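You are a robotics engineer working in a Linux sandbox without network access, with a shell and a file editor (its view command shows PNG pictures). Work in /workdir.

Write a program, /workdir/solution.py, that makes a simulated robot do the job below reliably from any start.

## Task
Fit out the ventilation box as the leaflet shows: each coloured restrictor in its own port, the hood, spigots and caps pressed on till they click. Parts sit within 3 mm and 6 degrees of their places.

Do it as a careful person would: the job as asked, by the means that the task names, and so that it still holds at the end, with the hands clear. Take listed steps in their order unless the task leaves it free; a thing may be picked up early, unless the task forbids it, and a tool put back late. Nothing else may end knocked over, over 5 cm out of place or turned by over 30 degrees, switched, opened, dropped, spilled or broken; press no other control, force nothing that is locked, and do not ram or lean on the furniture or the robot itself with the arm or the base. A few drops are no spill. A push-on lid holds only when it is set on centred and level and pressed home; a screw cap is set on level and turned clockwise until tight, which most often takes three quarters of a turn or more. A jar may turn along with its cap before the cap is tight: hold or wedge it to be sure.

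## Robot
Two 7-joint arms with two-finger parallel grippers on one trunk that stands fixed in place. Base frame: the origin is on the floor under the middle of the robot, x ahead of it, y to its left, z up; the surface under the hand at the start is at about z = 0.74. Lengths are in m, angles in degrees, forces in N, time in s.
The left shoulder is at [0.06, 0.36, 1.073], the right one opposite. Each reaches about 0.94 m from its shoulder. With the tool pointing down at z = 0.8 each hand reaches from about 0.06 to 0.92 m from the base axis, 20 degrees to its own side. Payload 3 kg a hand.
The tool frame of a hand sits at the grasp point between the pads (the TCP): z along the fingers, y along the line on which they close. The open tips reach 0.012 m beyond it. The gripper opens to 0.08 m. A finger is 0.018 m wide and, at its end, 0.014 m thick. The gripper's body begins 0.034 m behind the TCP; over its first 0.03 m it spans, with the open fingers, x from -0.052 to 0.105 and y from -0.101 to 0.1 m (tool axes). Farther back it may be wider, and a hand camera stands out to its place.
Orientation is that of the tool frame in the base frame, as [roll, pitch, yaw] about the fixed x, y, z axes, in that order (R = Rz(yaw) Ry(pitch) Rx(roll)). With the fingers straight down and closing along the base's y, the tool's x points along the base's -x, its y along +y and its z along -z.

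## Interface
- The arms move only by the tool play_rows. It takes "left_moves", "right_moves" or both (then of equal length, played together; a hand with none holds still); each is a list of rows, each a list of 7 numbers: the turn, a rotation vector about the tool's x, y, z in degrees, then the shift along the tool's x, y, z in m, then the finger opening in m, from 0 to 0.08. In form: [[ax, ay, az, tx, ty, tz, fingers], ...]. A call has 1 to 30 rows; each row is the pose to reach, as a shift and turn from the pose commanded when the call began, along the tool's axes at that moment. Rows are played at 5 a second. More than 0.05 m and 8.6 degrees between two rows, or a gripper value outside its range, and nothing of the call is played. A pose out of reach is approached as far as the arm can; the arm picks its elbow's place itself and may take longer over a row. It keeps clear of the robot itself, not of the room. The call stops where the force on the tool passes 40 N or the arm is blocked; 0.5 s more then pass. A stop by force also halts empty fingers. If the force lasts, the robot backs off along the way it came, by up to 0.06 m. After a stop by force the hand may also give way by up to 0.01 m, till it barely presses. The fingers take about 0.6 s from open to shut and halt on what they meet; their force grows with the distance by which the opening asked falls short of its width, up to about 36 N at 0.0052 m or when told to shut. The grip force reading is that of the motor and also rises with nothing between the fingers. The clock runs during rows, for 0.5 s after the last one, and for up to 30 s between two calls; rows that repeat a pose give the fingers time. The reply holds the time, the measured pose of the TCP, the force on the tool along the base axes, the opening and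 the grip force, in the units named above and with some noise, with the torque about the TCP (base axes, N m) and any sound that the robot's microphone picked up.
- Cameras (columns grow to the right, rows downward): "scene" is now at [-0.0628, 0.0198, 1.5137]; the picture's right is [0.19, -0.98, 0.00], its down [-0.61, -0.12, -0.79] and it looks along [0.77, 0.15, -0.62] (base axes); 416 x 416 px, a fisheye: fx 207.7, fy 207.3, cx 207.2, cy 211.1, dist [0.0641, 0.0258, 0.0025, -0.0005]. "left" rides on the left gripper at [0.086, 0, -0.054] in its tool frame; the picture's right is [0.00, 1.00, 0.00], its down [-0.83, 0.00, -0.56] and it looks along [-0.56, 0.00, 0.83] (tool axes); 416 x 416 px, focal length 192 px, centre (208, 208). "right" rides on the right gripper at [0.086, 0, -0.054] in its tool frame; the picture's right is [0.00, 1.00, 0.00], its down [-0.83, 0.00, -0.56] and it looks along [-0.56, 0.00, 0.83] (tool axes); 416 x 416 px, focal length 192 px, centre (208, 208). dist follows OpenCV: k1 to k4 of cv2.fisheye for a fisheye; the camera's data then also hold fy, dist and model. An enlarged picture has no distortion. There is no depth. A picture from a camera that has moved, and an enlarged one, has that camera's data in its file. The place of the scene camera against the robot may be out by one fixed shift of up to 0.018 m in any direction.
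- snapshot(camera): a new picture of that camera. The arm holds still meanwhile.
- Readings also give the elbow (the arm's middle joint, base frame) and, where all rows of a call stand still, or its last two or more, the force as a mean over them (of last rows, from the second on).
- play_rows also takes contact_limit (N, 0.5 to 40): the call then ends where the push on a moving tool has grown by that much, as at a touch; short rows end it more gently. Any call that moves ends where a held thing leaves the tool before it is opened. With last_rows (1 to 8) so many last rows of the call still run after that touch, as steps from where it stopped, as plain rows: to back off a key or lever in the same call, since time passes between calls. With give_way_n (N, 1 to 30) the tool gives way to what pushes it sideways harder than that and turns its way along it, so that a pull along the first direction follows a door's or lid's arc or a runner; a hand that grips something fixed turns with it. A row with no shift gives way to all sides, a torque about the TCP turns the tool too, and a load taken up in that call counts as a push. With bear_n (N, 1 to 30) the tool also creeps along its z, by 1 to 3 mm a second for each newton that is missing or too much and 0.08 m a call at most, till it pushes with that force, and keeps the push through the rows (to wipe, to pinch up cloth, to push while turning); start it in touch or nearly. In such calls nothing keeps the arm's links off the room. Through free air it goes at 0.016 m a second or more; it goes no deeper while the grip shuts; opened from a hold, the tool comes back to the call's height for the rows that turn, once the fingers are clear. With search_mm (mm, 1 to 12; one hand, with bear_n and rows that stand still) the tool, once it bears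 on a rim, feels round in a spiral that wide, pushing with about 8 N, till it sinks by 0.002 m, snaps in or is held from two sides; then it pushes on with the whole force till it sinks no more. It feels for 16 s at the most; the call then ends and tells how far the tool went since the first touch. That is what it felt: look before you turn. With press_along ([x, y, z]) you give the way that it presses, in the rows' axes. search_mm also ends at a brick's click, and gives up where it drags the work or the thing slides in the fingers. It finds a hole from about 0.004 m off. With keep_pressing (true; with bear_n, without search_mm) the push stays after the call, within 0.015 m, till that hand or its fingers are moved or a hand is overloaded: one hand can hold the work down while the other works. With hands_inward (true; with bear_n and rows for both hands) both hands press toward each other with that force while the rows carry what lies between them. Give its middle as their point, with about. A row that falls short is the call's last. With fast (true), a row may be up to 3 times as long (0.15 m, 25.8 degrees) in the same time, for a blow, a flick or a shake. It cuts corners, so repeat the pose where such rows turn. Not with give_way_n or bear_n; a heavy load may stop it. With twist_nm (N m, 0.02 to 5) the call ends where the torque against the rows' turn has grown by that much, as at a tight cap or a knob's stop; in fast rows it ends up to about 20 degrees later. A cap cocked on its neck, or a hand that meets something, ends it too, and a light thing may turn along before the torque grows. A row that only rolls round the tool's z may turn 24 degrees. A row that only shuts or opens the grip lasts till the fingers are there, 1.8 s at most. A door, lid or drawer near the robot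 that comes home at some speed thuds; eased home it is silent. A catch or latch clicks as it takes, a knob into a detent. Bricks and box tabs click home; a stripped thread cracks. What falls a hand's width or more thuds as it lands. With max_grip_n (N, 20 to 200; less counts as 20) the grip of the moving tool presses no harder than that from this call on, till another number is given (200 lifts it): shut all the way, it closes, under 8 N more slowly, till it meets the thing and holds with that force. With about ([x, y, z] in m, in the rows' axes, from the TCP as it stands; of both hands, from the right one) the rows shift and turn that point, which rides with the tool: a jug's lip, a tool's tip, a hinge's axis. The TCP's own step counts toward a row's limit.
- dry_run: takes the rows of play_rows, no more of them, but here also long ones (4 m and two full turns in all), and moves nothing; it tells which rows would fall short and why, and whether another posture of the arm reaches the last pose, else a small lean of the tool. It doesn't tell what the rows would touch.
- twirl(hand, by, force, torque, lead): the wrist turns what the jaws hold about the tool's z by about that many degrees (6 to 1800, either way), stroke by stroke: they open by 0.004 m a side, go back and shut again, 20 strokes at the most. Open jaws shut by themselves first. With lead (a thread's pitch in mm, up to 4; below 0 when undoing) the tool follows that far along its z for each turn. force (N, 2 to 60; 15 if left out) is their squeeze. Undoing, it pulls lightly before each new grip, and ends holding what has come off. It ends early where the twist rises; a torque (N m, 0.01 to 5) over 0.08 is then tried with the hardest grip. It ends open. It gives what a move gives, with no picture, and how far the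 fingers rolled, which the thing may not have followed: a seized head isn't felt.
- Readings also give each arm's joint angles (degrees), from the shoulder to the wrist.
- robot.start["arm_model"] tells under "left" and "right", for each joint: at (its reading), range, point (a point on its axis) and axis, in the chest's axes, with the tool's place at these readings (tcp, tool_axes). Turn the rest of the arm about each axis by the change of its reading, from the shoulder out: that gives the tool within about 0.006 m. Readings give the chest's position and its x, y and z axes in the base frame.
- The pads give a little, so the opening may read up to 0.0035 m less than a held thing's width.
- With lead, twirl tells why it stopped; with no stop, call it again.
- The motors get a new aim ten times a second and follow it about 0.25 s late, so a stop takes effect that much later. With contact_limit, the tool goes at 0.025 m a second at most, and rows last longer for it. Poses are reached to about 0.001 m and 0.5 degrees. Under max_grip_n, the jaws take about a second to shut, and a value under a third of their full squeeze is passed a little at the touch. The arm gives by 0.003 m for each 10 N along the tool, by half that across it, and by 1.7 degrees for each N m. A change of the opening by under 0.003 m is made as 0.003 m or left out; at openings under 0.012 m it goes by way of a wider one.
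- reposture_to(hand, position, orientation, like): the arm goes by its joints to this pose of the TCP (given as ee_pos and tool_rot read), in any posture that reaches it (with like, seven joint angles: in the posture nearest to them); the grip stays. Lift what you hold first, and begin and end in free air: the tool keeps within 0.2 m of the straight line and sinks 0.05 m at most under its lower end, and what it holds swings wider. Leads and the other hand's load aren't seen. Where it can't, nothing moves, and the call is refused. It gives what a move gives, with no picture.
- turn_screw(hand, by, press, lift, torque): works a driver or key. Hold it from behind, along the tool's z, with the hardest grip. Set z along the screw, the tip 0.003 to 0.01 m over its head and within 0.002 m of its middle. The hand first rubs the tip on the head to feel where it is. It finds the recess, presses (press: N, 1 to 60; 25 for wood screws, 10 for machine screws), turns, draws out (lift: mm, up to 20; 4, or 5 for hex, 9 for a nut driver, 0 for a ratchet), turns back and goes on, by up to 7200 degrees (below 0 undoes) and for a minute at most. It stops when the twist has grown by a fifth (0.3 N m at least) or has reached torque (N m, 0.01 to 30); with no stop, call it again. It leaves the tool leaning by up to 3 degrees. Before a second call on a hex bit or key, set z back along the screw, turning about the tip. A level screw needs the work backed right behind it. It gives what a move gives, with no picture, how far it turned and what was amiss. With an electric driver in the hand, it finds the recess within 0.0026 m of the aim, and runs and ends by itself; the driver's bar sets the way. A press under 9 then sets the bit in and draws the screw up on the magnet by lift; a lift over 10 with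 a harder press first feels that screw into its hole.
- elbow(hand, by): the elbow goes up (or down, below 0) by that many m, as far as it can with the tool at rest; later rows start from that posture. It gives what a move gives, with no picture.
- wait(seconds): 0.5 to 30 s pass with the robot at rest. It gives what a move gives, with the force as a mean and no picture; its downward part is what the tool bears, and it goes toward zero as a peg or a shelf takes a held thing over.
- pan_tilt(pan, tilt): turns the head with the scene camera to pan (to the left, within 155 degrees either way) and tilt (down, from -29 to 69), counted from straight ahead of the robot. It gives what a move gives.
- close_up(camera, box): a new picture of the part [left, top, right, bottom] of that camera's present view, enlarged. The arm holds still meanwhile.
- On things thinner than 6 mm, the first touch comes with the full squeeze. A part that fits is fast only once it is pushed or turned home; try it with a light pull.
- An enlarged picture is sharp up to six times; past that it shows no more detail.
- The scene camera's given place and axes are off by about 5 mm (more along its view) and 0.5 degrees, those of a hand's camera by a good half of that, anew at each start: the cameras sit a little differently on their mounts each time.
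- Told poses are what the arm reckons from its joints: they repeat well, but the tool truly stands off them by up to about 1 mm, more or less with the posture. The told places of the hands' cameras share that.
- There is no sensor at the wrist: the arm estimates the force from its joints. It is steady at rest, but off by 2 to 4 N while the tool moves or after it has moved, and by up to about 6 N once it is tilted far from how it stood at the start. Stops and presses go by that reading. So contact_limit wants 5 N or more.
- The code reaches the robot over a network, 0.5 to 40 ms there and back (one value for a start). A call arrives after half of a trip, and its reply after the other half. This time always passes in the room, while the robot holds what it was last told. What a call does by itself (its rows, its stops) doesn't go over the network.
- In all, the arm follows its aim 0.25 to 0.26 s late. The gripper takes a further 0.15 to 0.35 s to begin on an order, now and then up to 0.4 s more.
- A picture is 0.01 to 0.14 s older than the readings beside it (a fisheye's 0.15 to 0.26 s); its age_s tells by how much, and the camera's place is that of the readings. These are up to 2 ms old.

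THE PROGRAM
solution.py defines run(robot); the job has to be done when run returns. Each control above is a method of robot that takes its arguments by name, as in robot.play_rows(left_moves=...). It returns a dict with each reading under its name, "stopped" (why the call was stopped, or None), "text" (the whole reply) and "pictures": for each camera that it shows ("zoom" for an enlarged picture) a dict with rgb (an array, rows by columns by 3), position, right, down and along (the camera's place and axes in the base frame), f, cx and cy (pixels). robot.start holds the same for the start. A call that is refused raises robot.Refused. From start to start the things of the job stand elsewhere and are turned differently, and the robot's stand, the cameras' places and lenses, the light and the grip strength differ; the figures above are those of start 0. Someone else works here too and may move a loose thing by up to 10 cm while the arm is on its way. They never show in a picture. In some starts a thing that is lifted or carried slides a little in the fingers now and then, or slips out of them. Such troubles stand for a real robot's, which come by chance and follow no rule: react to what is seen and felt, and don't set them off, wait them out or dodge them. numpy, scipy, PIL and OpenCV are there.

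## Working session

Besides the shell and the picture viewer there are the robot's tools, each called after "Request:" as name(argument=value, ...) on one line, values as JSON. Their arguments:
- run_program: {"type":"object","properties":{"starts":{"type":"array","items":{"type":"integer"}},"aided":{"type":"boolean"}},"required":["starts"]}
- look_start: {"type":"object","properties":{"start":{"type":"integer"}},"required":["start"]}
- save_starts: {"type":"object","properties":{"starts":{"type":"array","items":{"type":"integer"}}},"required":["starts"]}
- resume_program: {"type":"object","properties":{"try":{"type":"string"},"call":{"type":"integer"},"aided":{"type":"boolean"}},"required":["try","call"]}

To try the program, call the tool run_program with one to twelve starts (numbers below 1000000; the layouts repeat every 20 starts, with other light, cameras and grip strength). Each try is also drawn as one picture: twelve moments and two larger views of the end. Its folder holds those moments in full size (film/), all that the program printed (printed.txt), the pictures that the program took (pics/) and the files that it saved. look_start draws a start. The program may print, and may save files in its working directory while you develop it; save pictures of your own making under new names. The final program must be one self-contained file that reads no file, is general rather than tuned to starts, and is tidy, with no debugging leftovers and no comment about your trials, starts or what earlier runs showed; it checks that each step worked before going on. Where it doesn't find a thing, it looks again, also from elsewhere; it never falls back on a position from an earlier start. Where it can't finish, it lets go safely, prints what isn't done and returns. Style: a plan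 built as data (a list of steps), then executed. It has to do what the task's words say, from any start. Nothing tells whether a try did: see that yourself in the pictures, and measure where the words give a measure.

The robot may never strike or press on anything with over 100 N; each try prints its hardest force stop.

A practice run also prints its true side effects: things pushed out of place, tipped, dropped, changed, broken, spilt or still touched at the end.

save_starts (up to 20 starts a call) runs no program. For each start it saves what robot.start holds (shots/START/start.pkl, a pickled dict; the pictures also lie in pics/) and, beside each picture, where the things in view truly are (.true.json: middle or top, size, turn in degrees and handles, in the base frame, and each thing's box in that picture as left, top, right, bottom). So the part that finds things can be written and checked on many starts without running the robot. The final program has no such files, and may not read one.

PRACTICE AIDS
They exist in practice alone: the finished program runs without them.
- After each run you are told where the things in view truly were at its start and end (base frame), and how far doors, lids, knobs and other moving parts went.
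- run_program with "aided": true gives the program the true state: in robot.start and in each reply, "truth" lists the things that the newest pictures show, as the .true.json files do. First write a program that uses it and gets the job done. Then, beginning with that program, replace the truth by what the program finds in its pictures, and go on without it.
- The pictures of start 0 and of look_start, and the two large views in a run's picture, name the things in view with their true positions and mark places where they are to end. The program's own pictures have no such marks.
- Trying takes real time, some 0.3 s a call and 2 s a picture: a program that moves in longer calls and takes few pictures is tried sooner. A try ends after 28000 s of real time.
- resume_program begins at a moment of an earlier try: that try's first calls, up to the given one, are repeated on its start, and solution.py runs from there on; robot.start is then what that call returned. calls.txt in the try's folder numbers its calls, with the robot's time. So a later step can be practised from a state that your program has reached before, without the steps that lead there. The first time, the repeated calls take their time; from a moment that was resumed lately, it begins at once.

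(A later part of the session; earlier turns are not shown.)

```bash
cd /workdir && cat src/e_hands.py src/f_planning.py src/z_debug.py
```

```text
# ---------------------------------------------------------------- the hands

DOWN = turn(y=180)          # the tool pointing down, with its camera on the robot's side
MOUNT = shift(0.086, 0, -0.054) @ turn(y=-34) @ turn(z=90)      # the camera in the tool frame
OPEN = 0.08
NEAR, REACH = 0.217, 0.708  # how near to the shoulder and how far from it the wrist is planned to be
TWIST = 150                 # how far the last joint is planned to turn from its middle


class Trouble(Exception):
    """Something went wrong that another attempt may mend."""


class Hand:
    def __init__(self, robot, side):
        self.robot, self.side = robot, side
        self.sign = 1 if side == "left" else -1
        self.shoulder = np.array(robot.start["chest position"]) + robot.start["arm_model"][side]["point"][1]
        self.rest = shift(0.45, self.sign * 0.62, 1.12) @ DOWN
        self.camera = Camera()
        self.opening = OPEN
        self.held = self.grip = None        # the kind of part in the fingers, and the TCP's pose in its frame
        self.snapped = False                # whether a snap was heard since this was last cleared
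        self.failed = []                    # poses in which it was to take a part, in vain
        self.read(robot.start)

    def read(self, reply):
        self.pose = shift(*reply[self.side + "_ee_pos"])
        self.pose[:3, :3] = Rotation.from_euler("xyz", reply[self.side + "_tool_rot"], degrees=True).as_matrix()
        self.force = np.array(reply[self.side + "_ft_force"])
        self.width = reply[self.side + "_grip_width"]
        self.askew = abs(reply[self.side + "_joint angles"][2]) > 50      # the elbow has swung far aside
        self.stopped = reply["stopped"]
        self.snapped |= "snap" in str(reply.get("heard"))

    def bearing(self, pose):
        return heading(pose[:3, 3] - self.shoulder)

    def twist(self, pose):
        """How far the last joint is from the middle of its range."""
        return wrap(self.sign * (heading(-pose[:, 0]) - self.bearing(pose)) + 45)

    def stretch(self, pose):
        """How far the wrist is from the shoulder."""
        x, y, z = place(inv(pose), self.shoulder)
        return np.hypot(np.hypot(x, y) - 0.088, z + 0.207)

    def reaches(self, pose):
        """Whether a pose is within reach; a hand that already holds its part may go closer to its limits."""
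        slack = self.held is not None
        return (NEAR - 0.004 * slack < self.stretch(pose) < REACH + 0.007 * slack
                and abs(self.twist(pose)) < TWIST + 7 * slack)

    def drawn_in(self, pose):
        """The pose, moved towards the shoulder or away from it if it is out of reach."""
        outward = 0.005 * unit((pose[:3, 3] - self.shoulder) * (1, 1, 0))
        while self.stretch(pose) > REACH:
            pose = shift(*-outward) @ pose
        while self.stretch(pose) < NEAR:
            pose = shift(*outward) @ pose
        return pose

    def load(self):
        """The held part as a body."""
        return Body(self.held.solids, self.pose @ inv(self.grip))

    def skin(self, opening):
        """Points on the gripper and what it holds, in the tool frame."""
        points = gripper_skin(round(opening, 3))
        return points if self.held is None else np.vstack([points, place(inv(self.grip), self.held.skin[::4])])

    def line(self, start, goal, pace=0.04):
        """Poses along a straight line, turning the way round that the wrist allows."""
        spin = self.sign * (self.twist(goal) - self.twist(start)) + self.bearing(goal) - self.bearing(start)
        travel = goal[:3, 3] - start[:3, 3]
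        tilt = step_of(inv(turn(z=spin) @ start) @ goal)[3:]
        count = int(max(norm(travel) / pace, (abs(spin) + np.degrees(norm(tilt))) / 8)) + 1
        return [shift(*start[:3, 3] + share * travel) @ turn(z=share * spin) @ shift(*-start[:3, 3]) @ start
                @ nudge([0, 0, 0, *share * tilt]) for share in np.arange(1, count + 1) / count]

    def play(self, poses, **options):
        steps = [step_of(inv(self.pose) @ pose) for pose in poses]
        rows = [[*np.degrees(step[3:]).tolist(), *step[:3].tolist(), self.opening] for step in steps]
        try:
            self.read(self.robot.play_rows(**{self.side + "_moves": rows}, **options))
        except self.robot.Refused as refusal:
            raise Trouble(f"a move was refused ({refusal})") from refusal
        if self.held is not None and self.width < self.held.width - 0.003:
            kind, self.held = self.held, None
            raise Trouble(f"the {kind.name} slipped out of the fingers")

    def move(self, goal, pace=0.04):
        poses = self.line(self.pose, goal, pace) + [goal]
        for first in range(0, len(poses), 20):
            leg = poses[first:first + 20]
            self.play(leg)
            if self.stopped:
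                raise Trouble(f"the {self.side} hand was stopped: {self.stopped}")
            miss = step_of(inv(leg[-1]) @ self.pose)
            if norm(miss[:3]) > 0.008 or np.degrees(norm(miss[3:])) > 4:
                raise Trouble(f"the {self.side} hand fell short")

    def raise_elbow(self):
        """Take the posture with the elbow upright at the resting pose, if the arm finds a way there."""
        with suppress(self.robot.Refused):
            self.read(self.robot.reposture_to(hand=self.side, position=self.rest[:3, 3].tolist(),
                                              orientation=[180, 0, 180], like=[-34, -15, 0, 125, 0, 70, -11]))

    def settle(self, goal, tolerance=0.0004):
        """Go to a pose nearby and correct what is left of the error."""
        self.move(goal, 0.015)
        for _ in range(4):
            miss = step_of(inv(self.pose) @ goal)
            if norm((goal - self.pose)[:2, 3]) < tolerance and np.degrees(norm(miss[3:])) < 0.5:
                return
            self.play([self.pose @ nudge(0.7 * miss)])

    def feel(self, goal, limit=6):
        """Go slowly down to a pose until something is touched. Returns how far above it the hand is."""
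        pace = max(0.0025, norm((goal - self.pose)[:3, 3]) / 10)
        self.play(self.line(self.pose, goal, pace), contact_limit=limit)
        return (self.pose - goal)[2, 3]

    def set_fingers(self, opening):
        self.opening = opening
        self.play([self.pose] * 2)

    def press(self, most=36):
        """Push down in small steps, easing off any side load, until a snap is heard. Returns whether it was."""
        rest, pushed = self.force, np.zeros(3)
        inward = unit((self.shoulder - self.pose[:3, 3]) * (1, 1, 0))
        while not self.snapped and self.force[2] < most - 2 and pushed[2] > -0.03:
            depth = np.clip((most - self.force[2]) * 0.0005, 0.001, 0.005)
            step = 0.00012 * (self.force - rest) * (1, 1, 0) + depth * (0.16 * inward - (0, 0, 1))
            self.play([shift(*share * step) @ self.pose for share in (0.5, 1, 1)])
            pushed += step
            if self.stopped:
                return self.snapped
        self.play([shift(*-share * pushed) @ self.pose for share in (0.5, 0.9)])
        return self.snapped

    def view_of(self, picture):
        return View(picture, self.camera, Body(gripper(round(self.width, 3))[:3], self.pose))

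    def look(self, points=None):
        """A picture of the hand's camera, enlarged to the points if there are any."""
        if points is None:
            return self.view_of(self.robot.snapshot(camera=self.side)["pictures"][self.side])
        local = place(inv(self.pose @ MOUNT @ self.camera.error), points)
        pixels = 208 + 192 * local[:, :2] / local[:, 2:].clip(0.01)
        side = int(np.clip(1.1 * np.ptp(pixels, axis=0).max() + 30, 80, 416))
        left, top = np.clip((pixels.min(0) + pixels.max(0) - side) / 2, 0, 416 - side).astype(int).tolist()
        reply = self.robot.close_up(camera=self.side, box=[left, top, left + side, top + side])
        return self.view_of(reply["pictures"]["zoom"])


# ---------------------------------------------------------------- choosing grips and ways

TRANSIT, HIGH = 0.94, 1.06      # heights of the TCP on its way: over the housing, and over the leaflet too
Choice = namedtuple("Choice", "cost hand part grip")


def grips_of(kind, rolls):
    """Poses of the TCP in a part's frame in which the part can be held, each with its cost, the plainest first."""
    angles, offsets = (range(0, 360, 10), [0]) if kind.round else ((90, 270), (0, -0.025, 0.025, -0.05, 0.05))
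    grips = [(abs(lean) / 12 + abs(roll) / 6 + abs(offset) / 0.03,
              turn(z=angle) @ shift(offset, kind.aside, kind.grip + abs(lean) / 10000 + abs(roll) * kind.span / 120)
              @ turn(x=roll) @ turn(y=lean) @ DOWN)
             for angle in angles for offset in offsets for lean in (0, -14, 14, -26, 26, -38, 38) for roll in rolls]
    return sorted(grips, key=lambda grip: grip[0])


def squared(kind, grip):
    """What becomes of a grip when the closing fingers tip the part to lie square between them."""
    tip, tcp = np.cross(grip[:3, 1], unit(grip[:3, 1] * (1, 1, 0))), shift(*grip[:3, 3])
    return tcp @ nudge([0, 0, -norm(tip) * kind.size[0] / 2, *tip]) @ inv(tcp) @ grip


def alike(kind, pose):
    """The poses in which a part fills the same place."""
    return [pose @ turn(z=angle) for angle in range(0, 360, 180 if kind.keyed else 10)]


class Planner:
    """Weighs poses of the hands in a scene that stands still."""

    def __init__(self, scene):
        self.scene = scene
        self.known = {}

    def cost(self, hand, pose, opening, but=None):
        """How awkward a pose is; infinite if it is out of reach or the gripper would touch something."""
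        if not all(hand.reaches(at_height(pose, z)) for z in np.linspace(pose[2, 3], TRANSIT, 4)):
            return np.inf
        key = (pose.round(5) + 0.0).tobytes(), opening
            gaps = self.scene.gaps(place(pose, gripper_skin(opening)), but)
            self.known[key] = np.exp(-gaps / 0.004).sum() if gaps.min() > 0.001 else np.inf
        across, stretch = max(0, -hand.sign * hand.bearing(pose)), hand.stretch(pose)
        return (self.known[key] + 0.2 * (hand.twist(pose) / TWIST) ** 4 + (across / 58) ** 10
                + 0.3 * max(stretch / REACH, NEAR / stretch) ** 20)

    def placing(self, hand, kind, grip, target, but=None, start=None):
        """The cost and the pose of the part with which the hand best sets it at the target."""
        def cost(pose):
            turning = 0 if start is None else abs(hand.twist(pose @ grip) - hand.twist(start))
            return self.cost(hand, pose @ grip, kind.span, but) + turning / 2000
        return min(((cost(pose), pose) for pose in alike(kind, target)), key=lambda pair: pair[0])

    def taking(self, hand, part, target, bound=np.inf):
        """The best way for a hand to take a part and set it at the target, if there is a target."""
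        best = Choice(bound, hand, part, None)
        for cost, grip in grips_of(part.kind, part.kind.rolls if target is None else [0]):
            if cost >= best.cost:
                break
            pose = part.pose @ grip
            cost += self.cost(hand, pose, part.kind.span, part) + abs(hand.twist(pose) - hand.twist(hand.pose)) / 2000
            cost += sum(1 + np.allclose(pose, failed, atol=0.45)
                        for failed in hand.failed if norm((pose - failed)[:3, 3]) < 0.03)
            if cost < best.cost:
                cost += 0 if target is None else self.placing(hand, part.kind, grip, target, part)[0]
                if cost < best.cost:
                    best = Choice(cost, hand, part, grip)
        return best

    def overhead(self, hand, point, like):
        """A pose that puts the hand's camera right over a point, turned about like another pose."""
        def cost(pose):
            return self.cost(hand, pose, hand.opening) + abs(hand.twist(pose) - hand.twist(like)) / 300
        stands = [shift(*point[:2], z) @ turn(z=yaw) @ DOWN @ shift(x=-MOUNT[0, 3])
                  for z in (TRANSIT, HIGH) for yaw in range(0, 360, 15)]
        return min(stands, key=cost) if min(map(cost, stands)) < np.inf else like

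    def free_spots(self, hands, kind, near, but=None):
        """Poses on the board with room for a part that all the hands reach, the nearest first."""
        spots = place(self.scene.board, lattice((-0.215, 0.22), (-0.38, 0.39), 0, 0.02)).reshape(-1, 3)
        spots = [shift(*spot) for spot in spots[norm(spots - near, axis=1).argsort()]]
        room = circle(kind.size[1] / 2 + 0.03, 0.004, 16)
        room = np.vstack([room, room * (0.5, 0.5, 1), room + (0, 0, 0.05)])
        for spot in spots:
            if all(0.25 < hand.stretch(at_height(spot, TRANSIT) @ DOWN) < REACH - 0.03 for hand in hands):
                if self.scene.gaps(place(spot, room), but).min() > 0.003:
                    yield spot

    def standing(self, hand, hands, near):
        """The TCP's pose that stands the held part on a free spot, if it can be upright and where all hands reach."""
        kind = hand.held
        for reaching, grip in ((hands, hand.grip), ([hand], hand.grip), ([hand], shift(z=kind.grip) @ DOWN)):
            for spot in itertools.islice(self.free_spots(reaching, kind, near), 80):
                for yaw in (0, 90, 30, 60, 120, 150) if kind.keyed else (0,):
                    cost, pose = self.placing(hand, kind, grip, spot @ turn(z=yaw), start=hand.pose)
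                    if cost < 1.5:
                        return pose @ grip
        raise Trouble(f"there is no room to put the {kind.name} down")

    def way(self, hand, goal):
        """The corners of a way to the goal that keeps clear of everything."""
        if norm((goal - hand.pose)[:2, 3]) < 0.015 and abs(hand.twist(goal) - hand.twist(hand.pose)) < 12:
            return [goal]
        skin = hand.skin(hand.opening)[::3]
        start, end = (at_height(pose, max(TRANSIT, pose[2, 3])) for pose in (hand.pose, goal))
        start, end = hand.drawn_in(start), hand.drawn_in(end)
        corners = [hand.pose, start, end, goal]
        if any(hand.stretch(pose) < NEAR - 0.005 or self.scene.gaps(place(pose, skin)).min() < 0.012
               for pose in hand.line(start, end)):
            corners[2:2] = [hand.drawn_in(at_height(pose, max(HIGH, pose[2, 3]))) for pose in (start, end)]
        return [pose for last, pose in zip(corners, corners[1:]) if not np.allclose(last, pose, atol=0.002)] or [goal]


# ---- debug tail
import json, time as _time, traceback, pickle
_LOG = open("log.txt", "w"); _V = []; _S = {"clock": 0, "truth": [], "n": 0, "sup": []}
np.set_printoptions(precision=1, suppress=True, linewidth=200)
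def _log(*a): print("%6.1f" % _S["clock"], *a, file=_LOG, flush=True)
def _d(a, b):
    s = step_of(inv(a) @ b); return np.r_[s[:3] * 1000, np.degrees(s[3:])]
def _wrap(cls, name):
    def deco(f):
        old = getattr(cls, name); setattr(cls, name, lambda *a, **k: f(old, *a, **k))
    return deco
_print = print
def print(*a, **k):
    if "file" in k: _print(*a, **k)
    else: _log("PRINT", *a)
class _Robot:
    def __init__(s, r): s.r = r; s.start = r.start; s.Refused = r.Refused
    def __getattr__(s, n):
        def call(**k):
            _S["n"] += 1
            r = getattr(s.r, n)(**k); _S["clock"] = r.get("clock", _S["clock"])
            if r.get("truth"): _S["truth"] = r["truth"]
            if r.get("heard") not in (None, "snap") or (r.get("stopped") and "as was asked" not in r["stopped"]): _log("   #%d" % _S["n"], "heard", r.get("heard"), "stopped", str(r.get("stopped"))[11:60])
            for h in ("left", "right"):
                if h + "_joint angles" in r: _S[h] = r[h + "_joint angles"]
            return r
        return call
_fit = fit
def fit(*a, **k):
    f = _fit(*a, **k); _S["fit"] = f; _S["sup"].append(f.support); return f
@_wrap(Hand, "look")
def _(old, h, points=None):
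    v = old(h, points); j = _S["job"]; sc = j.scene
    _V.append(dict(n=_S["n"], hand=h.side, pose=h.pose, width=h.width, error=h.camera.error, cast=h.camera.cast, held=h.held and KINDS.index(h.held), grip=h.grip,
                   housing=sc.housing, board=sc.board, loose=[(KINDS.index(p.kind), p.pose) for p in sc.loose], done=len(sc.done), stand=None, handled=[KINDS.index(k) for k in sc.handled], truth=_S["truth"], by=traceback.extract_stack()[-3].name))
    pickle.dump(_V, open("views.pkl", "wb")); return v
def _near(kind, pose):
    c = place(pose, (0, 0, kind.size[2] / 2)); t = [np.array(t["centre"]) for t in _S["truth"] if kind.name.split()[0] in t["name"] and ("hood" in t["name"]) == (kind is HOOD)]
    return (c - min(t, key=lambda p: norm(p - c))) * 1000 if t else ""
@_wrap(Scene, "measure")
def _(old, sc, kind, pose, view, but=None, slide=0.008):
    f = old(sc, kind, pose, view, but, slide)
    if but is not None: _log("  #%d measure %.2f/%.2f" % (_S["n"], f.support, f.length), (f.pose - pose)[:3, 3] * 1000, "slant %.0f" % slant(f.pose), "vs truth", _near(kind, f.pose))
    return f
@_wrap(Scene, "discover")
def _(old, sc, views):
    n = len(sc.loose); old(sc, views); _log("  #%d discover" % _S["n"], [p.kind.name[:3] for p in sc.loose[n:]], "missing", [k.name[:3] for k in KINDS if sc.missing(k)])
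@_wrap(Scene, "track")
def _(old, sc, view, name, play=0.005):
    a = sc.housing @ shift(*PLACES[name]); s = old(sc, view, name, play); f = _S["fit"]
    _log("  #%d track %.2f/%.2f" % (_S["n"], f.support, f.length), _d(a, f.pose @ shift(*PLACES[name])), "z %.1f" % ((sc.housing[2, 3] - DECK) * 1000)); return s
@_wrap(Job, "measure_grip")
def _(old, j, h, view):
    a = h.grip; _S["sup"] = []
    old(j, h, view)
    _log("  #%d grip %s" % (_S["n"], ",".join("%.2f" % s for s in _S["sup"][:2] + ([max(_S["sup"][2:])] if _S["sup"][2:] else []))), _d(inv(h.grip) @ a, np.eye(4)) * -1, "w %.4f" % h.width, "vs truth", _near(h.held, h.load().pose))
@_wrap(Job, "take")
def _(old, j, c, target):
    _log(" #%d take" % _S["n"], c.hand.side, "cost %.1f lean %.0f" % (c.cost, slant(c.grip)), np.round(c.part.pose[:3, 3] * 1000), "relay" if target is None else ""); old(j, c, target)
    _log("  w %.4f twist %.0f" % (c.hand.width, c.hand.twist(c.hand.pose)), "q", np.round(_S[c.hand.side]).astype(int))
@_wrap(Job, "sits")
def _(old, j, h, step):
    good = old(j, h, step); f = _S["fit"]; seat = j.scene.housing @ seat_of(step)
    t = [t for t in _S["truth"] if step.kind.name.split()[0] in t["name"] and norm(t["centre"][:2] - seat[:2, 3]) < .02]
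    _log("  #%d sits %.2f/%.2f" % (_S["n"], f.support, f.length), _d(seat, f.pose), good > .75, "vs truth", _near(step.kind, f.pose), "yaw %.0f" % wrap(t[0]["yaw"] - heading(seat[:, 0]), 180) if t and step.kind.keyed else ""); return good
@_wrap(Hand, "set_fingers")
def _(old, h, w):
    old(h, w)
    if w == 0 and h.width > .001: _S["w"] = h.width; _log("  closed %.4f" % h.width)
_along = along_bar
def along_bar(kind, pose, view):
    p = _along(kind, pose, view)
    if traceback.extract_stack()[-2].name == "straighten_bar": _log("  #%d bar %.0f" % (_S["n"], wrap(heading((inv(pose) @ p)[:, 0]), 180)))
    return p
@_wrap(Job, "bring_nearer")
def _(old, j):
    a = j.scene.housing; o = j.overreach(a); old(j); _log("nearer %.1f -> %.1f" % (o * 1000, j.overreach(j.scene.housing) * 1000), _d(a, j.scene.housing))
@_wrap(Job, "line_up")
def _(old, j, h, step):
    _S["goal"] = old(j, h, step); return _S["goal"]
@_wrap(Job, "calibrate")
def _(old, j, h):
    v = old(j, h); _log("cal", h.side, len(v), _d(np.eye(4), h.camera.error), j.scene.housing[:2, 3] * 1000); return v
@_wrap(Job, "carry_out")
def _(old, j, step):
    _log("STEP #%d" % _S["n"], step.kind.name, step.place); return old(j, step)
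@_wrap(Hand, "feel")
def _(old, h, goal, limit=6):
    a = (h.pose - goal)[:2, 3] * 1000; r = old(h, goal, limit); _log("  #%d feel from" % _S["n"], a, "to", (h.pose - goal)[:3, 3] * 1000, "F", h.force); return r
@_wrap(Hand, "press")
def _(old, h, *a, **k):
    p = h.pose; play = h.play; t = []
    def rec(*a, **k): play(*a, **k); t.append("%s%s" % (h.force.round(), ((h.pose - p)[2, 3] * 1000).round(1)))
    h.play = rec
    try: r = old(h, *a, **k)
    finally: del h.play
    _log("  #%d press" % _S["n"], h.snapped, " ".join(t).replace(". ", " ").replace(".]", "]")); return r
@_wrap(Job, "push_home")
def _(old, j, h, step, force):
    r = old(j, h, step, force); _log("  #%d pushed %.1f lean %.0f" % (_S["n"], r * 1000, slant(h.pose))); return r
@_wrap(Hand, "raise_elbow")
def _(old, h):
    a = np.round(_S[h.side]).astype(int); old(h); _log("  #%d elbow" % _S["n"], h.side, a, np.round(_S[h.side]).astype(int))
@_wrap(Job, "__init__")
def _(old, j, robot): _S["job"] = j; old(j, robot)
_run = run
def run(robot):
    t = _time.process_time()
    try: _run(_Robot(robot))
    except Exception: _log(traceback.format_exc()); _print("CRASH", traceback.format_exc()[-300:])
    _log("END cpu %.0f" % (_time.process_time() - t), "done", len(_S["job"].scene.done)); _print("done", len(_S["job"].scene.done))
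```

```bash
cd /workdir && cat src/d_finding.py
```

```text
# ---------------------------------------------------------------- finding things

WORKSPACE = (0.15, 1.15), (-0.75, 0.85)
CELL = 0.004


def plan_view(views, image_of, z, screens=()):
    """What the views show of the level z, as seen from above; 0 where nothing is seen."""
    points = lattice(*WORKSPACE, z, CELL)
    total, weight = 0.0, 1.0
    for view in views:
        pixels, grain = view.project(points)
        share = view.shows(points.reshape(-1, 3), screens).reshape(grain.shape) / grain ** 2
        total, weight = total + share * view.sample(image_of(view), pixels), weight + share
    return points, np.float32(total / weight)


def find_housing(views, seated=()):
    """Look for a grey top with six dark ports and a slot. seated holds the bodies that ride on it."""
    points, dark = plan_view(views, lambda view: view.tint("black"), DECK)
    _, grey = plan_view(views, lambda view: view.tint("grey") * (1 - view.tint("black")), DECK)
    patch = lattice((-0.22, 0.221), (-0.22, 0.221), -0.001, CELL)
    peaks = []
    for yaw in range(0, 360, 4):
        local = place(turn(z=-yaw), patch)
        from_port = norm(local[..., None, :2] - np.array(list(PORTS.values())), axis=-1).min(-1)
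        holes = (from_port < 0.014) | ((abs(local[..., 0] - SLOT) < 0.006) & (abs(local[..., 1]) < 0.06))
        beyond = CASE.distance(local)
        top, around = (beyond < 0) & (from_port > 0.026) & ~holes, (beyond > 0.005) & (beyond < 0.02)
        score = (cv2.filter2D(dark, -1, np.float32(holes / holes.sum()))
                 + cv2.filter2D(grey, -1, np.float32(top / top.sum() - 0.5 * around / around.sum())))
        peaks.append((score.max(), shift(*points.reshape(-1, 3)[score.argmax()]) @ turn(z=yaw)))
    guesses = [pose for _, pose in sorted(peaks, key=lambda peak: -peak[0])[:3]]
    guesses.append(guesses[0] @ shift(x=0.03) @ turn(z=180))
    fits = [fit(housing_edges, guess, [view], (0.01, 0.01, 0.003, 0.5, 0.5, 3),
                [Body(body.solids, guess @ body.pose) for body in seated], slide=0.012)
            for guess in guesses for view in views]
    best = max(fits, key=lambda found: (found.support - 0.4) * found.length)
    if best.support < 0.45 or best.length < 0.3:
        return None
    return shift(*best.pose[:2, 3], DECK) @ turn(z=heading(best.pose[:, 0]))


def find_board(views, housing):
    points, brown = plan_view(views, lambda view: view.tint("board"), BOARD, [Body([CASE, INLET], housing)])
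    mask = cv2.morphologyEx(np.uint8(brown > 0.6), cv2.MORPH_OPEN, np.ones((4, 4), np.uint8))
    mask |= CASE.distance(place(inv(housing), points)) < 0.01
    _, labels, sizes, _ = cv2.connectedComponentsWithStats(mask)
    largest = labels == 1 + sizes[1:, cv2.CC_STAT_AREA].argmax()
    middle, size, yaw = cv2.minAreaRect(np.float32(points[largest][:, :2]))
    if size[0] > size[1]:
        size, yaw = size[::-1], yaw - 90
    if abs(np.array(size) - 2 * BOARD_HALF).max() > 0.03:
        return None
    return shift(*middle, BOARD) @ turn(z=wrap(yaw, 180))


def hints(kind, view, blind, spots, attitudes):
    """Poses on the spots in which a part would be filled with its colour in the view."""
    tint = view.tint(kind.colour) * ~blind
    apart = cv2.distanceTransform(np.uint8(cv2.blur(tint, (2, 2)) < 0.5), cv2.DIST_L2, 3)
    pixels, grain = view.project(spots + (0, 0, kind.size[2] / 2))
    spots = spots[(view.sample(apart, pixels) * grain < 0.03) & ((pixels > 0) & (pixels < view.size)).all(-1)]
    if not len(spots):
        return []
    spots = spots[::1 + len(spots) // 30000]
    tint = (tint + cv2.dilate(tint, np.ones((3, 3), np.uint8))) / 2 + np.float32(0.3) * blind
    tint = np.pad(tint[1:-1, 1:-1], 1, constant_values=0.3)
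    scores = []
    for attitude in attitudes:
        skin = place(attitude, kind.skin)
        pattern = np.vstack([spread_out(skin, 24), spread_out(skin[skin[:, 2] > skin[:, 2].max() - 0.003], 24)])
        scores.append(view.sample(tint, view.project(spots[:, None] + pattern)[0]).mean(1))
    best, poses = np.max(scores, axis=0), []
    if kind is CAP:     # it hardly differs from the housing in colour
        contrast = cv2.morphologyEx(view.tint("light"), cv2.MORPH_GRADIENT, np.ones((4, 4))).clip(0, 0.5)
        best *= 0.5 + view.sample(contrast, view.project(spots[:, None] + circle(0.029, 0.0136))[0]).mean(1)
    while best.max() > 0.45 and len(poses) < kind.count + 2:
        index = best.argmax()
        poses.append(shift(*spots[index]) @ attitudes[np.argmax([score[index] for score in scores])])
        best[norm(spots - spots[index], axis=1) < kind.size[1] * 0.7] = 0
    return poses


def rests_on(bodies, kind, pose):
    """The ways in which a part may come to rest on the bodies from about this pose, flat or leaning."""
    middle = place(pose, (0, 0, kind.size[2] / 2))
    points = place(pose, kind.skin)
    points = points[points[:, 2] < middle[2]]
    rise = level(points, bodies) - points[:, 2]
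    plane = np.c_[np.ones(len(points)), (points - middle)[:, :2]]
    slopes = []
    for weight in ((0, 0), (0.006, 0), (-0.006, 0), (0, 0.006), (0, -0.006)):
        slope = linprog((1, *weight), -plane, -rise, bounds=[(None, None), (-0.5, 0.5), (-0.5, 0.5)]).x
        if all(norm(slope[1:] - other[1:]) > 0.08 for other in slopes):
            slopes.append(slope)
    return [shift(*middle + (0, 0, up)) @ nudge([0, 0, 0, along_y, -along_x, 0]) @ shift(*-middle) @ pose
            for up, along_x, along_y in slopes]


def along_bar(kind, pose, view):
    """The pose of a restrictor turned so that its bar lies where the hole has the colour of the disc."""
    *_, crossbar, knob = kind.solids
    hole = crossbar.corners[:, 0].max()
    radii = np.linspace(0.0069, hole - 0.0007, 6)
    rings = np.array([circle(radius, 0.005, 360) for radius in (*radii, hole + 0.0012)])
    centred = fit(partial(part_edges, kind), pose, [view], (0.001, 0.001, 0.0003, 0.3, 0.3, 0.01), slide=0.002).pose
    points = place(centred, rings)
    shown = view.shows(points.reshape(-1, 3), [Body([knob], centred)]).reshape(rings.shape[:2])[:-1]
    colours = np.log(view.sample(view.rgb, view.project(points)[0]) + 4)
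    unlike = norm(colours[:-1] - np.median(colours[-1], axis=0), axis=-1).clip(0, 0.7) * shown
    votes = shown * unlike.sum(1, keepdims=True) / shown.sum(1, keepdims=True).clip(1) - unlike
    wide = np.degrees(np.arcsin(0.0024 / radii))[:, None]
    scores = [(votes * ramp(wide - abs(wrap(np.arange(360) - yaw, 180)), -5, 5)).sum() for yaw in range(180)]
    return pose @ turn(z=np.argmax(scores))


@dataclass(eq=False)
class Part:
    kind: Kind
    pose: np.ndarray


class Scene:
    """What is known of the room: the housing, the board, the loose parts and the steps done."""

    def __init__(self):
        self.housing = self.board = None
        self.loose, self.done = [], []
        self.handled = set()    # the kinds of which a part was carried, and so may lie on the housing

    def seated(self):
        return [Part(step.kind, self.housing @ seat_of(step)) for step in self.done]

    def parts(self, but=None):
        return [part for part in self.loose + self.seated() if part is not but]

    def fixtures(self):
        return [Body([CASE, INLET], self.housing), Body([LEAFLET], self.board)]

    def rims(self, solids):
        return [Body(solids, self.housing @ shift(*port)) for port in PORTS.values()]

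    def obstacles(self, but=None):
        return [*self.fixtures(), Body([PLATE, BENCH, *PEGS], self.board), *self.rims([RIM_HULL]),
                *(Body(part.kind.bulk, part.pose) for part in self.parts(but))]

    def screens(self, but=None):
        """The bodies that can hide something from a camera."""
        return [*self.fixtures(), *self.rims(RIM), *(Body(part.kind.solids, part.pose) for part in self.parts(but))]

    def gaps(self, points, but=None):
        """How near the points come to each obstacle within 3 cm."""
        gaps = []
        for body in self.obstacles(but):
            local = place(inv(body.pose), points)
            for solid in body.solids:
                near = local[((local > solid.corners.min(0) - 0.03) & (local < solid.corners.max(0) + 0.03)).all(1)]
                gaps.append(solid.distance(near).min(initial=0.03))
        return np.array(gaps)

    def rests(self, kind, pose):
        """How a part may rest at about this pose: on the board, over its edge, or on the housing."""
        flat = shift(*pose[:3, 3]) @ turn(z=heading(pose[:, 0]))
        if pose[2, 3] < DECK - 0.03:
            return rests_on([Body([PLATE, BENCH], self.board)], kind, flat)
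        supports = [Body([CASE], self.housing), Body([BENCH], self.board), *self.rims(RIM),
                    *(Body(part.kind.bulk, part.pose) for part in self.seated())]
        places = [self.housing @ shift(*spot, kind.seat) for spot in PLACES.values()]
        return [*rests_on(supports, kind, flat), at_height(flat, DECK),
                *(at_height(flat, spot[2, 3]) for spot in places if norm((spot - pose)[:2, 3]) < 0.008)]

    def measure(self, kind, pose, views, but=None, slide=0.008):
        """Fit a part that rests near the pose."""
        screens, edges_of = self.screens(but), partial(part_edges, kind)
        fits = []
        for rest in self.rests(kind, pose):
            for tilt in (4,) if slant(rest) > 2 else (0.6,) if rest[2, 3] < DECK - 0.03 else (0.6, 4):
                freedom = 0.006, 0.006, 0.0004 + 0.0003 * tilt, tilt, tilt, 8
                fits.append(fit(edges_of, rest, views, freedom, screens, slide))
        best = max(fits, key=lambda found: found.support - 0.003 * slant(found.pose))
        if kind.barred and best.support > 0.3:
            turned = along_bar(kind, best.pose, views[0])
            best = fit(edges_of, turned, views, (0.001, 0.001, 0.0003, 0.5, 0.5, 0.01), screens, 0.002)
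        return best

    def edges(self, pose, view):
        """The edges of the housing, and of the parts that are fast on it, that the view shows."""
        parts = [Body(step.kind.solids, pose @ seat_of(step)) for step in self.done]
        edges = housing_edges(pose, view)
        sets = [pick_edges(edges, view.shows(place(pose, edges.points), parts))]
        for step, part in zip(self.done, parts):
            if step.kind in (HOOD, SPIGOT):
                edges = part_edges(step.kind, part.pose, view)
                shown = view.shows(place(part.pose, edges.points), [other for other in parts if other is not part])
                sets.append(pick_edges(edges._replace(points=place(seat_of(step), edges.points)), shown))
        return join_edges(sets)

    def track(self, view, place_name, play=0.005):
        """Measure the housing anew, most exactly at one of its places. Returns the fit's support."""
        about = shift(*PLACES[place_name])
        found = fit(self.edges, at_height(self.housing, DECK), [view], (play, play, 0.0008, 0.2, 0.2, 300 * play),
                    slide=play + 0.001, about=about)
        support = found.support * min(1, found.length / 0.2)
        if support > 0.45:
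            self.housing = shift(*(found.pose @ about)[:3, 3]) @ turn(z=heading(found.pose[:, 0])) @ inv(about)
        return support

    def missing(self, kind):
        return kind.count - sum(part.kind is kind for part in self.parts())

    def taken(self, kind, pose):
        """Whether a part at this pose would lie in something known."""
        points = place(pose, spread_out(kind.skin, 60))
        bodies = self.fixtures() + [Body([part.kind.hull], part.pose) for part in self.parts()]
        return any(np.mean(solid.distance(place(inv(body.pose), points)) < 0.001) > 0.4
                   for body in bodies for solid in body.solids)

    def candidates(self, kind, view):
        """Fits of parts of a kind to what the view shows on the board and the table, or on the housing."""
        attitudes = [turn(z=yaw) for yaw in range(0, 180, 180 if kind.round else 5)]
        blind = view.blind(self.screens())
        if kind.colour == "white":
            blind |= silhouette([BENCH], self.board, view)[0] == 0
        poses = hints(kind, view, blind, place(self.board, lattice((-0.30, 0.29), (-0.53, 0.53), 0, 0.003)), attitudes)
        if kind in self.handled:
            blind = view.blind([Body(part.kind.solids, part.pose) for part in self.parts()])
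            deck = lattice((-0.15, 0.18), (-0.1, 0.1), 0.004, 0.003)
            poses += hints(kind, view, blind, place(self.housing, deck), attitudes)
        return [self.measure(kind, pose, [view], slide=0.005) for pose in poses]

    def discover(self, views):
        """Add the parts that the views show and that are not yet accounted for."""
        for kind in filter(self.missing, KINDS):
            fits = [found for view in views for found in self.candidates(kind, view)
                    if found.support > 0.5 and found.length > 0.1]
            for found in sorted(fits, key=lambda found: -found.support * min(found.length, 0.18)):
                if self.missing(kind) and not self.taken(kind, found.pose):
                    self.loose.append(Part(kind, found.pose))
```

```bash
cd /workdir && cat src/c_vision.py; cat dev/mc2.py dev/res.py
```

```text
# ---------------------------------------------------------------- pictures

# Colours as (log red/green, log blue/green) in a picture that is balanced on the board.
CHROMA = {"board": (0.32, -0.39), "table": (-0.27, 0.02), "grey": (0.06, -0.03), "blue": (-0.46, 0.49),
          "green": (-0.80, -0.57), "yellow": (0.28, -1.15), "red": (1.25, -0.14), "orange": (0.79, -0.88)}
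# The tints by which an edge of a colour may stand out, where that is not by the colour alone.
CUES = {"white": ["white", "grey", "light"], "black": ["black", "dark"], "green": ["green", "light"],
        "yellow": ["yellow", "light"], "red": ["red", "light", "warm"], "orange": ["orange", "warm"],
        "any": ["light", "dark"]}


def ramp(values, low, high):
    return np.clip((values - low) / (high - low), 0, 1)


def chroma_of(rgb):
    logs = np.log(rgb + 4)
    return logs[..., [0, 2]] - logs[..., [1]]


class Camera:
    """What is learnt about a hand's camera: its colour cast and how it sits on its mount."""

    def __init__(self):
        self.cast = np.zeros(2)
        self.error = np.eye(4)

    def balance(self, views):
        chroma = np.vstack([chroma_of(view.rgb).reshape(-1, 2) for view in views]) - CHROMA["board"]
        for tolerance in (0.2, 0.12):
            board = chroma[norm(chroma - self.cast, axis=1) < tolerance]
            if len(board) > 2000:
                self.cast = np.median(board, axis=0)


class View:
    """A picture of a hand's camera, with the gripper that is in its way."""

    def __init__(self, picture, camera, hand):
        self.camera, self.hand = camera, hand
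        self.rgb = cv2.GaussianBlur(np.asarray(picture["rgb"], np.float32), (0, 0), 0.7)
        self.f = picture["f"]
        self.centre = np.array([picture["cx"], picture["cy"]])
        self.size = np.array(self.rgb.shape[1::-1])
        self.told = shift(*picture["position"])
        axes = np.column_stack([picture[name] for name in ("right", "down", "along")])
        self.told[:3, :3] = Rotation.from_matrix(axes).as_matrix()
        self.tints = {}
        self.screens = []       # other bodies that are in its way

    @property
    def pose(self):
        return self.told @ self.camera.error

    def project(self, points):
        """Pixels of points, and the size of a pixel at each of them."""
        local = place(inv(self.pose), points)
        grain = np.maximum(local[..., 2], 1e-3) / self.f
        return self.centre + local[..., :2] / grain[..., None], grain

    def shows(self, points, bodies=()):
        pixels, _ = self.project(points)
        shown = ((pixels > 4) & (pixels < self.size - 4)).all(-1)
        for body, margin in [(self.hand, 0.0015)] + [(body, 0.0) for body in (*self.screens, *bodies)]:
            back = inv(body.pose)
            eye, local = place(back, self.pose[:3, 3]), place(back, points)
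            rays = unit(local - eye)
            towards = np.array([solid.middle for solid in body.solids]) - eye
            radii = np.array([solid.radius for solid in body.solids]) + margin
            crossed = (rays @ towards.T) ** 2 > (towards ** 2).sum(1) - radii ** 2
            for index in np.flatnonzero(crossed[shown].any(0)):
                near = shown & crossed[:, index]
                shown[near] = ~body.solids[index].hides(eye, local[near], margin)
        return shown

    @staticmethod
    def sample(image, pixels):
        pixels = (pixels - 0.5).clip(-10, 5000).astype(np.float32)
        return cv2.remap(image, pixels[..., 0], pixels[..., 1], cv2.INTER_LINEAR,
                         borderMode=cv2.BORDER_REPLICATE)

    def blind(self, bodies):
        """The pixels that the gripper or one of the bodies covers."""
        mask = np.zeros(self.rgb.shape[:2], np.uint8)
        for body in [self.hand, *bodies]:
            if (place(inv(self.pose) @ body.pose, body.solids[0].corners)[:, 2] > 0).all():
                mask |= silhouette(body.solids, body.pose, self)[0] > 0
        return cv2.dilate(mask, np.ones((3, 3), np.uint8)) > 0

    def tint(self, name):
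        """How much each pixel has of a colour, from 0 to 1; light, dark and warm count by contrast."""
        if not self.tints:
            chroma = chroma_of(self.rgb) - self.camera.cast.astype(np.float32)
            apart = {colour: norm(chroma - np.float32(spot), axis=-1) for colour, spot in CHROMA.items()}
            for colour in CHROMA:
                others = np.min([apart[other] for other in CHROMA if other != colour], axis=0)
                self.tints[colour] = ramp(others - apart[colour], -0.16, 0.16)
            light = np.log(self.rgb.mean(-1) + 4)
            usual = np.median(light)
            ground = self.tints["board"] > 0.8
            if ground.mean() > 0.1:
                usual = np.median(light[ground])
            dull = 1 - ramp(apart["grey"], 0.45, 0.7)
            self.tints["white"] = self.tints["grey"] * ramp(light - usual, -0.6, 0.1)
            self.tints["black"] = dull * ramp(usual - light + 0.3 * self.tints["grey"], 0.45, 1.0)
            self.tints.update(light=2.5 * light, dark=-2.5 * light, warm=3 * chroma[..., 0])
        return self.tints[name]


# ---------------------------------------------------------------- fitting models to edges

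Edges = namedtuple("Edges", "points pixels normals grain tints")
Fit = namedtuple("Fit", "pose support length")


def strokes(starts, ends, tints, pose, view):
    """Points every few pixels along segments that run clockwise round a region in the picture."""
    (first, _), (last, _) = view.project(place(pose, starts)), view.project(place(pose, ends))
    lengths = norm(last - first, axis=1).clip(1e-6, 2000)
    walked = np.cumsum(lengths)
    spacing = max(2.0, walked[-1] / 1500)
    marks = np.arange(spacing / 2, walked[-1], spacing)
    index = np.searchsorted(walked, marks)
    share = 1 - (walked[index] - marks) / lengths[index]
    points = starts[index] + share[:, None] * (ends - starts)[index]
    normals = unit(last - first)[index][:, ::-1] * (1, -1)
    pixels, grain = view.project(place(pose, points))
    return Edges(points, pixels, normals, grain, np.asarray(tints)[index])


def pick_edges(edges, chosen):
    return Edges(*(column[chosen] for column in edges))


def join_edges(sets):
    return Edges(*map(np.concatenate, zip(*sets)))


def silhouette(solids, pose, view):
    """The pixels that solids cover, and the segments round each solid."""
    mask = np.zeros(view.rgb.shape[:2], np.float32)
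    starts, ends = [], []
    pixels, _ = view.project(place(pose, np.vstack([solid.corners for solid in solids])))
    pixels = pixels.clip(-5000, 5000).astype(np.float32)
    for solid, flat in zip(solids, np.split(pixels, np.cumsum([len(s.corners) for s in solids]))):
        order = cv2.convexHull(flat, returnPoints=False).ravel()
        cv2.fillConvexPoly(mask, np.int32(flat[order] * 16 - 8), 1.0, shift=4)
        starts.append(solid.corners[order])
        ends.append(solid.corners[np.roll(order, -1)])
    return mask, np.vstack(starts), np.vstack(ends)


def part_edges(kind, pose, view):
    mask, starts, ends = silhouette(kind.solids, pose, view)
    tint = "any" if kind is CAP and pose[2, 3] > DECK - 0.03 else kind.colour
    edges = strokes(starts, ends, [tint] * len(starts), pose, view)
    if not len(edges.points):
        return edges
    beside = edges.pixels[:, None] + edges.normals[:, None] * np.array([[2.0], [3.0]])
    return pick_edges(edges, view.sample(mask, beside).max(1) < 0.5)


def housing_edges(pose, view):
    loops = [(loop[::-1], tint) for loops, tint in ((DISCS, "dark"), (LABELS, "light"), ([TOP], "grey"))
             for loop in loops]
    edges = strokes(np.vstack([loop for loop, _ in loops]),
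                    np.vstack([np.roll(loop, -1, axis=0) for loop, _ in loops]),
                    [tint for loop, tint in loops for _ in loop], pose, view)
    eye = place(inv(pose), view.pose[:3, 3])
    at_rim = edges.points + (eye - edges.points) * COLLAR / eye[2]
    from_port = norm(at_rim[:, None, :2] - np.array(list(PORTS.values())), axis=-1).min(1)
    # The top's outline stands out only where no side wall shows beside it.
    inward = np.where(abs(edges.points[:, 1:2]) > TOP[2, 1] - 1e-6, (0, -1, 0), (-1, 0, 0)) * np.sign(edges.points)
    seen = {"dark": from_port < BORE - 0.001, "light": from_port > 0.026,
            "grey": ((eye - edges.points) * inward).sum(1) > 0}
    return pick_edges(edges, np.select([edges.tints == tint for tint in seen], list(seen.values()), False))


def match(edges, view, reach, slide):
    """Find each edge point in the picture, within reach of where the best common slide puts it.

    Returns how far out each was found, in pixels, and how clear it is, from 0 to 1.
    """
    grain = np.median(edges.grain)
    reach, slide = max(1.5, reach / grain), int(slide / grain)
    half = int(2 * (reach + 1.42 * slide)) + 7
    steps = np.arange(-half, half + 1) / 2
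    pixels = edges.pixels[:, None] + steps[:, None] * edges.normals[:, None]
    colour = view.sample(view.rgb, pixels)
    sharp = norm(colour[:, 5:-3] - colour[:, 3:-5], axis=-1)
    right = np.zeros(sharp.shape)
    for name in set(edges.tints):
        chosen = edges.tints == name
        for cue in CUES.get(name, [name]):
            tint = view.sample(view.tint(cue), pixels[chosen])
            right[chosen] = np.clip(tint[:, :-8] - tint[:, 8:], right[chosen], 1)
    steps, half = steps[4:-4], half - 4
    clear = right * sharp / (sharp + 6)
    rows = np.arange(len(clear))
    expected = np.zeros(len(clear))
    if slide:
        stride = max(1, slide // 12)
        line = np.arange(-(slide // stride), slide // stride + 1) * stride
        out = np.array(list(itertools.product(line, line))) @ edges.normals.T
        wide = cv2.dilate(clear, np.ones((1, 2 * stride + 1)))
        wide = cv2.blur(wide, (3, 1))
        expected = out[wide[rows, np.rint(2 * out).astype(int) + half].sum(1).argmax()]
    near = abs(steps - expected[:, None]) <= reach
    best = np.where(near, sharp * np.sqrt(right), 0).argmax(1).clip(1, len(steps) - 2)
    before, peak, after = (sharp[rows, best + i] for i in (-1, 0, 1))
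    between = np.clip((after - before) / (2 * np.maximum(2 * peak - before - after, 1e-3)), -1, 1)
    return steps[best] + between / 2, clear[rows, best] * near[rows, best]


def fit(edges_of, guess, views, freedom, bodies=(), slide=0.008, about=np.eye(4), start=None):
    """Move a model from guess until its edges lie on those of the pictures.

    freedom holds how far it may be expected to shift (m) and turn (degrees) along and about the axes
    of about, a frame in the model. Outlines may also lie a little outside or inside the model all round.
    The result's support is the share of the visible edge that was found.
    """
    spread = np.r_[freedom[:3], np.radians(freedom[3:]), 0.7]
    base, off = guess @ about, inv(about)
    step = np.zeros(6) if start is None else step_of(inv(base) @ start @ inv(off))
    support = length = swell = 0.0
    for reach, slide in ((slide / 2, slide), (slide / 3, 0), (0.002, 0), (0.0012, 0), (0.0008, 0)):
        pose = base @ nudge(step) @ off
        found = []
        for view in views:
            edges = edges_of(pose, view)
            edges = pick_edges(edges, view.shows(place(pose, edges.points), bodies))
            if len(edges.points) < 10:
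                continue
            out, clear = match(edges, view, reach, slide)
            seen = edges.pixels + out[:, None] * edges.normals - view.centre
            planes = unit(np.c_[edges.normals, -(edges.normals * seen).sum(1) / view.f])
            to_model = inv(base) @ view.pose
            planes = planes @ to_model[:3, :3].T
            found.append(np.c_[place(off, edges.points), planes, planes @ to_model[:3, 3],
                               0.0001 + 0.35 * edges.grain, clear, np.full(len(out), 1 / len(out)), edges.grain])
        if not found:
            return Fit(pose, 0.0, 0.0)
        found = np.vstack(found)
        points, planes, (offsets, noise, clear, share, grain) = found[:, :3], found[:, 3:6], found[:, 6:].T
        for _ in range(5):
            moved = place(nudge(step), points)
            misses = (moved * planes).sum(1) - offsets + swell * noise
            weights = 40 * share * clear / noise ** 2 / (1 + (misses / np.maximum(reach / 3, noise)) ** 2) ** 2
            slopes = np.c_[planes, np.cross(moved - step[:3], planes), noise]
            change = np.linalg.solve(slopes.T @ (weights[:, None] * slopes) + np.diag(spread ** -2.0),
                                     -slopes.T @ (weights * misses) - np.r_[step, swell] / spread ** 2)
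            step = np.r_[step[:3] + change[:3], step_of(nudge(change[:6]) @ nudge(step))[3:]]
            swell += change[6]
        support = float(np.mean((clear > 0.15) & (abs(misses) < 0.0004 + noise)))
        length = float(2 * grain.sum())
    return Fit(base @ nudge(step) @ off, support, length)


def calibrate(camera, views, guess):
    """Find how a camera sits on its mount from its views of the housing. Returns the housing, or None."""
    marks, sights = TOP * 0.6, []
    for view in views:
        best = max((fit(housing_edges, guess, [view], (0.02, 0.02, 0.02, 1.5, 1.5, 3), slide=0.012,
                        start=guess @ shift(z=z)) for z in (-0.006, 0, 0.006)), key=lambda f: f.support)
        if best.support > 0.55:
            sights.append((view.told, place(inv(view.pose) @ best.pose, marks)))
    if len(sights) < 3:
        return None
    usual = np.array([0.003, 0.003, 0.005, 0.004, 0.004, 0.004, 0.1, 0.1, 0.0002, 0.0005, 0.0005, 0.1])

    def misses(numbers):
        housing = place(guess @ nudge(numbers[6:]), marks)
        apart = [place(told @ nudge(numbers[:6]), seen) - housing for told, seen in sights]
        return np.r_[np.ravel(apart) / 0.0006, numbers / usual]

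    numbers = least_squares(misses, np.zeros(12), loss="soft_l1", f_scale=2.0, x_scale=0.005).x
    camera.error = nudge(numbers[:6])
    return guess @ nudge(numbers[6:])
import sys; sys.path.insert(0,'/workdir/dev')
from mc import *
def sim2(a):
    bx,by,hx,hy,yaw=a; J=Job(Rb); S=J.scene; S.board=B=shift(bx,by,BOARD); S.housing=at_height(B@shift(hx,hy)@turn(z=yaw),DECK)
    S.loose=[Part(FILTER,B@shift(-.064,.261)@turn(z=90))]+[Part(KINDS[i],B@shift(x,y)@turn(z=20*n if i!=1 else 0)) for n,(i,x,y) in enumerate(NOM)]
    S.loose[-1].pose=B@shift(-.06,.38)@turn(z=90)
    o=J.overreach(S.housing)
    if o>0:
        slide=min((shift(*spot) for spot in lattice((-0.04, 0.041), (-0.04, 0.041), 0, 0.004).reshape(-1, 3) if norm(spot) < 0.043),key=lambda s:1000*max(0,J.overreach(s@S.housing)+.003)+50*norm(s[:2,3]))
        S.housing=slide@S.housing
    out=[]
    for step in STEPS:
        tgt=J.aim(step); c=J.choose(step.kind,tgt); cost,part,how=c.cost,c.part,'d'
        if c.cost>2:
            cr,first,hands=J.relay(step.kind,tgt)
            if cr<cost: cost,part,how=cr,first.part,'r'
        if cost==np.inf: part=[p for p in S.loose if p.kind is step.kind][0]
        if cost>2.5: out.append('%s/%s %s%.1f'%(step.kind.name[:4],step.place,how,cost))
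        S.loose.remove(part); S.done.append(step)
    return a,round(o*1000),round(J.overreach(S.housing)*1000),out
if __name__=='__main__':
    from multiprocessing import Pool
    A=[(bx,by,hx,hy,yaw) for bx,by in ((.78,.1),(.78,-.05),(.74,-.05),(.74,.16)) for hx,hy,yaw in ((.064,.127,183),(.06,.131,4),(.12,.21,90))]
    with Pool(2) as P:
        for r in P.imap(sim2,A): print(*r,flush=True)
"""python dev/res.py RUN N code.py : solution.py = debug build + state of the view nearest before call N + code (def go(job, robot))"""
import sys,os,base64,pickle,glob
import numpy as np
run=sorted(glob.glob('/workdir/runs/'+sys.argv[1]+'*'))[0]; n=int(sys.argv[2])
R=pickle.load(open(run+'/views.pkl','rb')); before=[r for r in R if r['n']<=n]
L=lambda x: x.tolist() if isinstance(x,np.ndarray) else x
r=before[-1]
st=dict(cams={h:[(L(q['error']),L(q['cast'])) for q in before if q['hand']==h][-1] for h in('left','right')},housing=L(r['housing']),board=L(r['board']),
  loose=[(i,L(p)) for i,p in r['loose']],done=r['done'],stand=L(r['stand']),handled=r['handled'],hand=r['hand'],held=r['held'],grip=L(r['grip']))
src=''.join(open(f).read() for f in sorted(glob.glob('/workdir/src/[a-z]_*.py')))
open('/workdir/solution.py','w').write(src+'''
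_ST=%r
def _run(robot):
    robot.start=dict(robot.start); A=lambda x: None if x is None else np.array(x)
    robot.start.setdefault("chest position",[0,0,1.073]); robot.start.setdefault("arm_model",{"left":{"point":[0,[.06,.36,0]]},"right":{"point":[0,[.06,-.36,0]]}})
    job=Job(robot); s=job.scene
    for h in job.hands:
        h.camera.error,h.camera.cast=map(A,_ST["cams"][h.side]); h.opening=round(h.width,3)
        if h.side==_ST["hand"]:
            job.busy=h
            if _ST["held"] is not None and h.opening<KINDS[_ST["held"]].width+.002: h.held,h.grip,h.opening=KINDS[_ST["held"]],A(_ST["grip"]),0.0
    s.housing,s.board=A(_ST["housing"]),A(_ST["board"]); s.loose=[Part(KINDS[i],A(p)) for i,p in _ST["loose"]]
    s.done=STEPS[:_ST["done"]]; s.handled={KINDS[i] for i in _ST["handled"]}
    go(job,robot)
def rest(job,count=99):
    for step in STEPS[len(job.scene.done):][:count]:
        if not job.attempt(step.kind.name+" at "+step.place,partial(job.carry_out,step)): break
'''%st+open(sys.argv[3]).read())
print(st['hand'],st['done'],st['held'])
```

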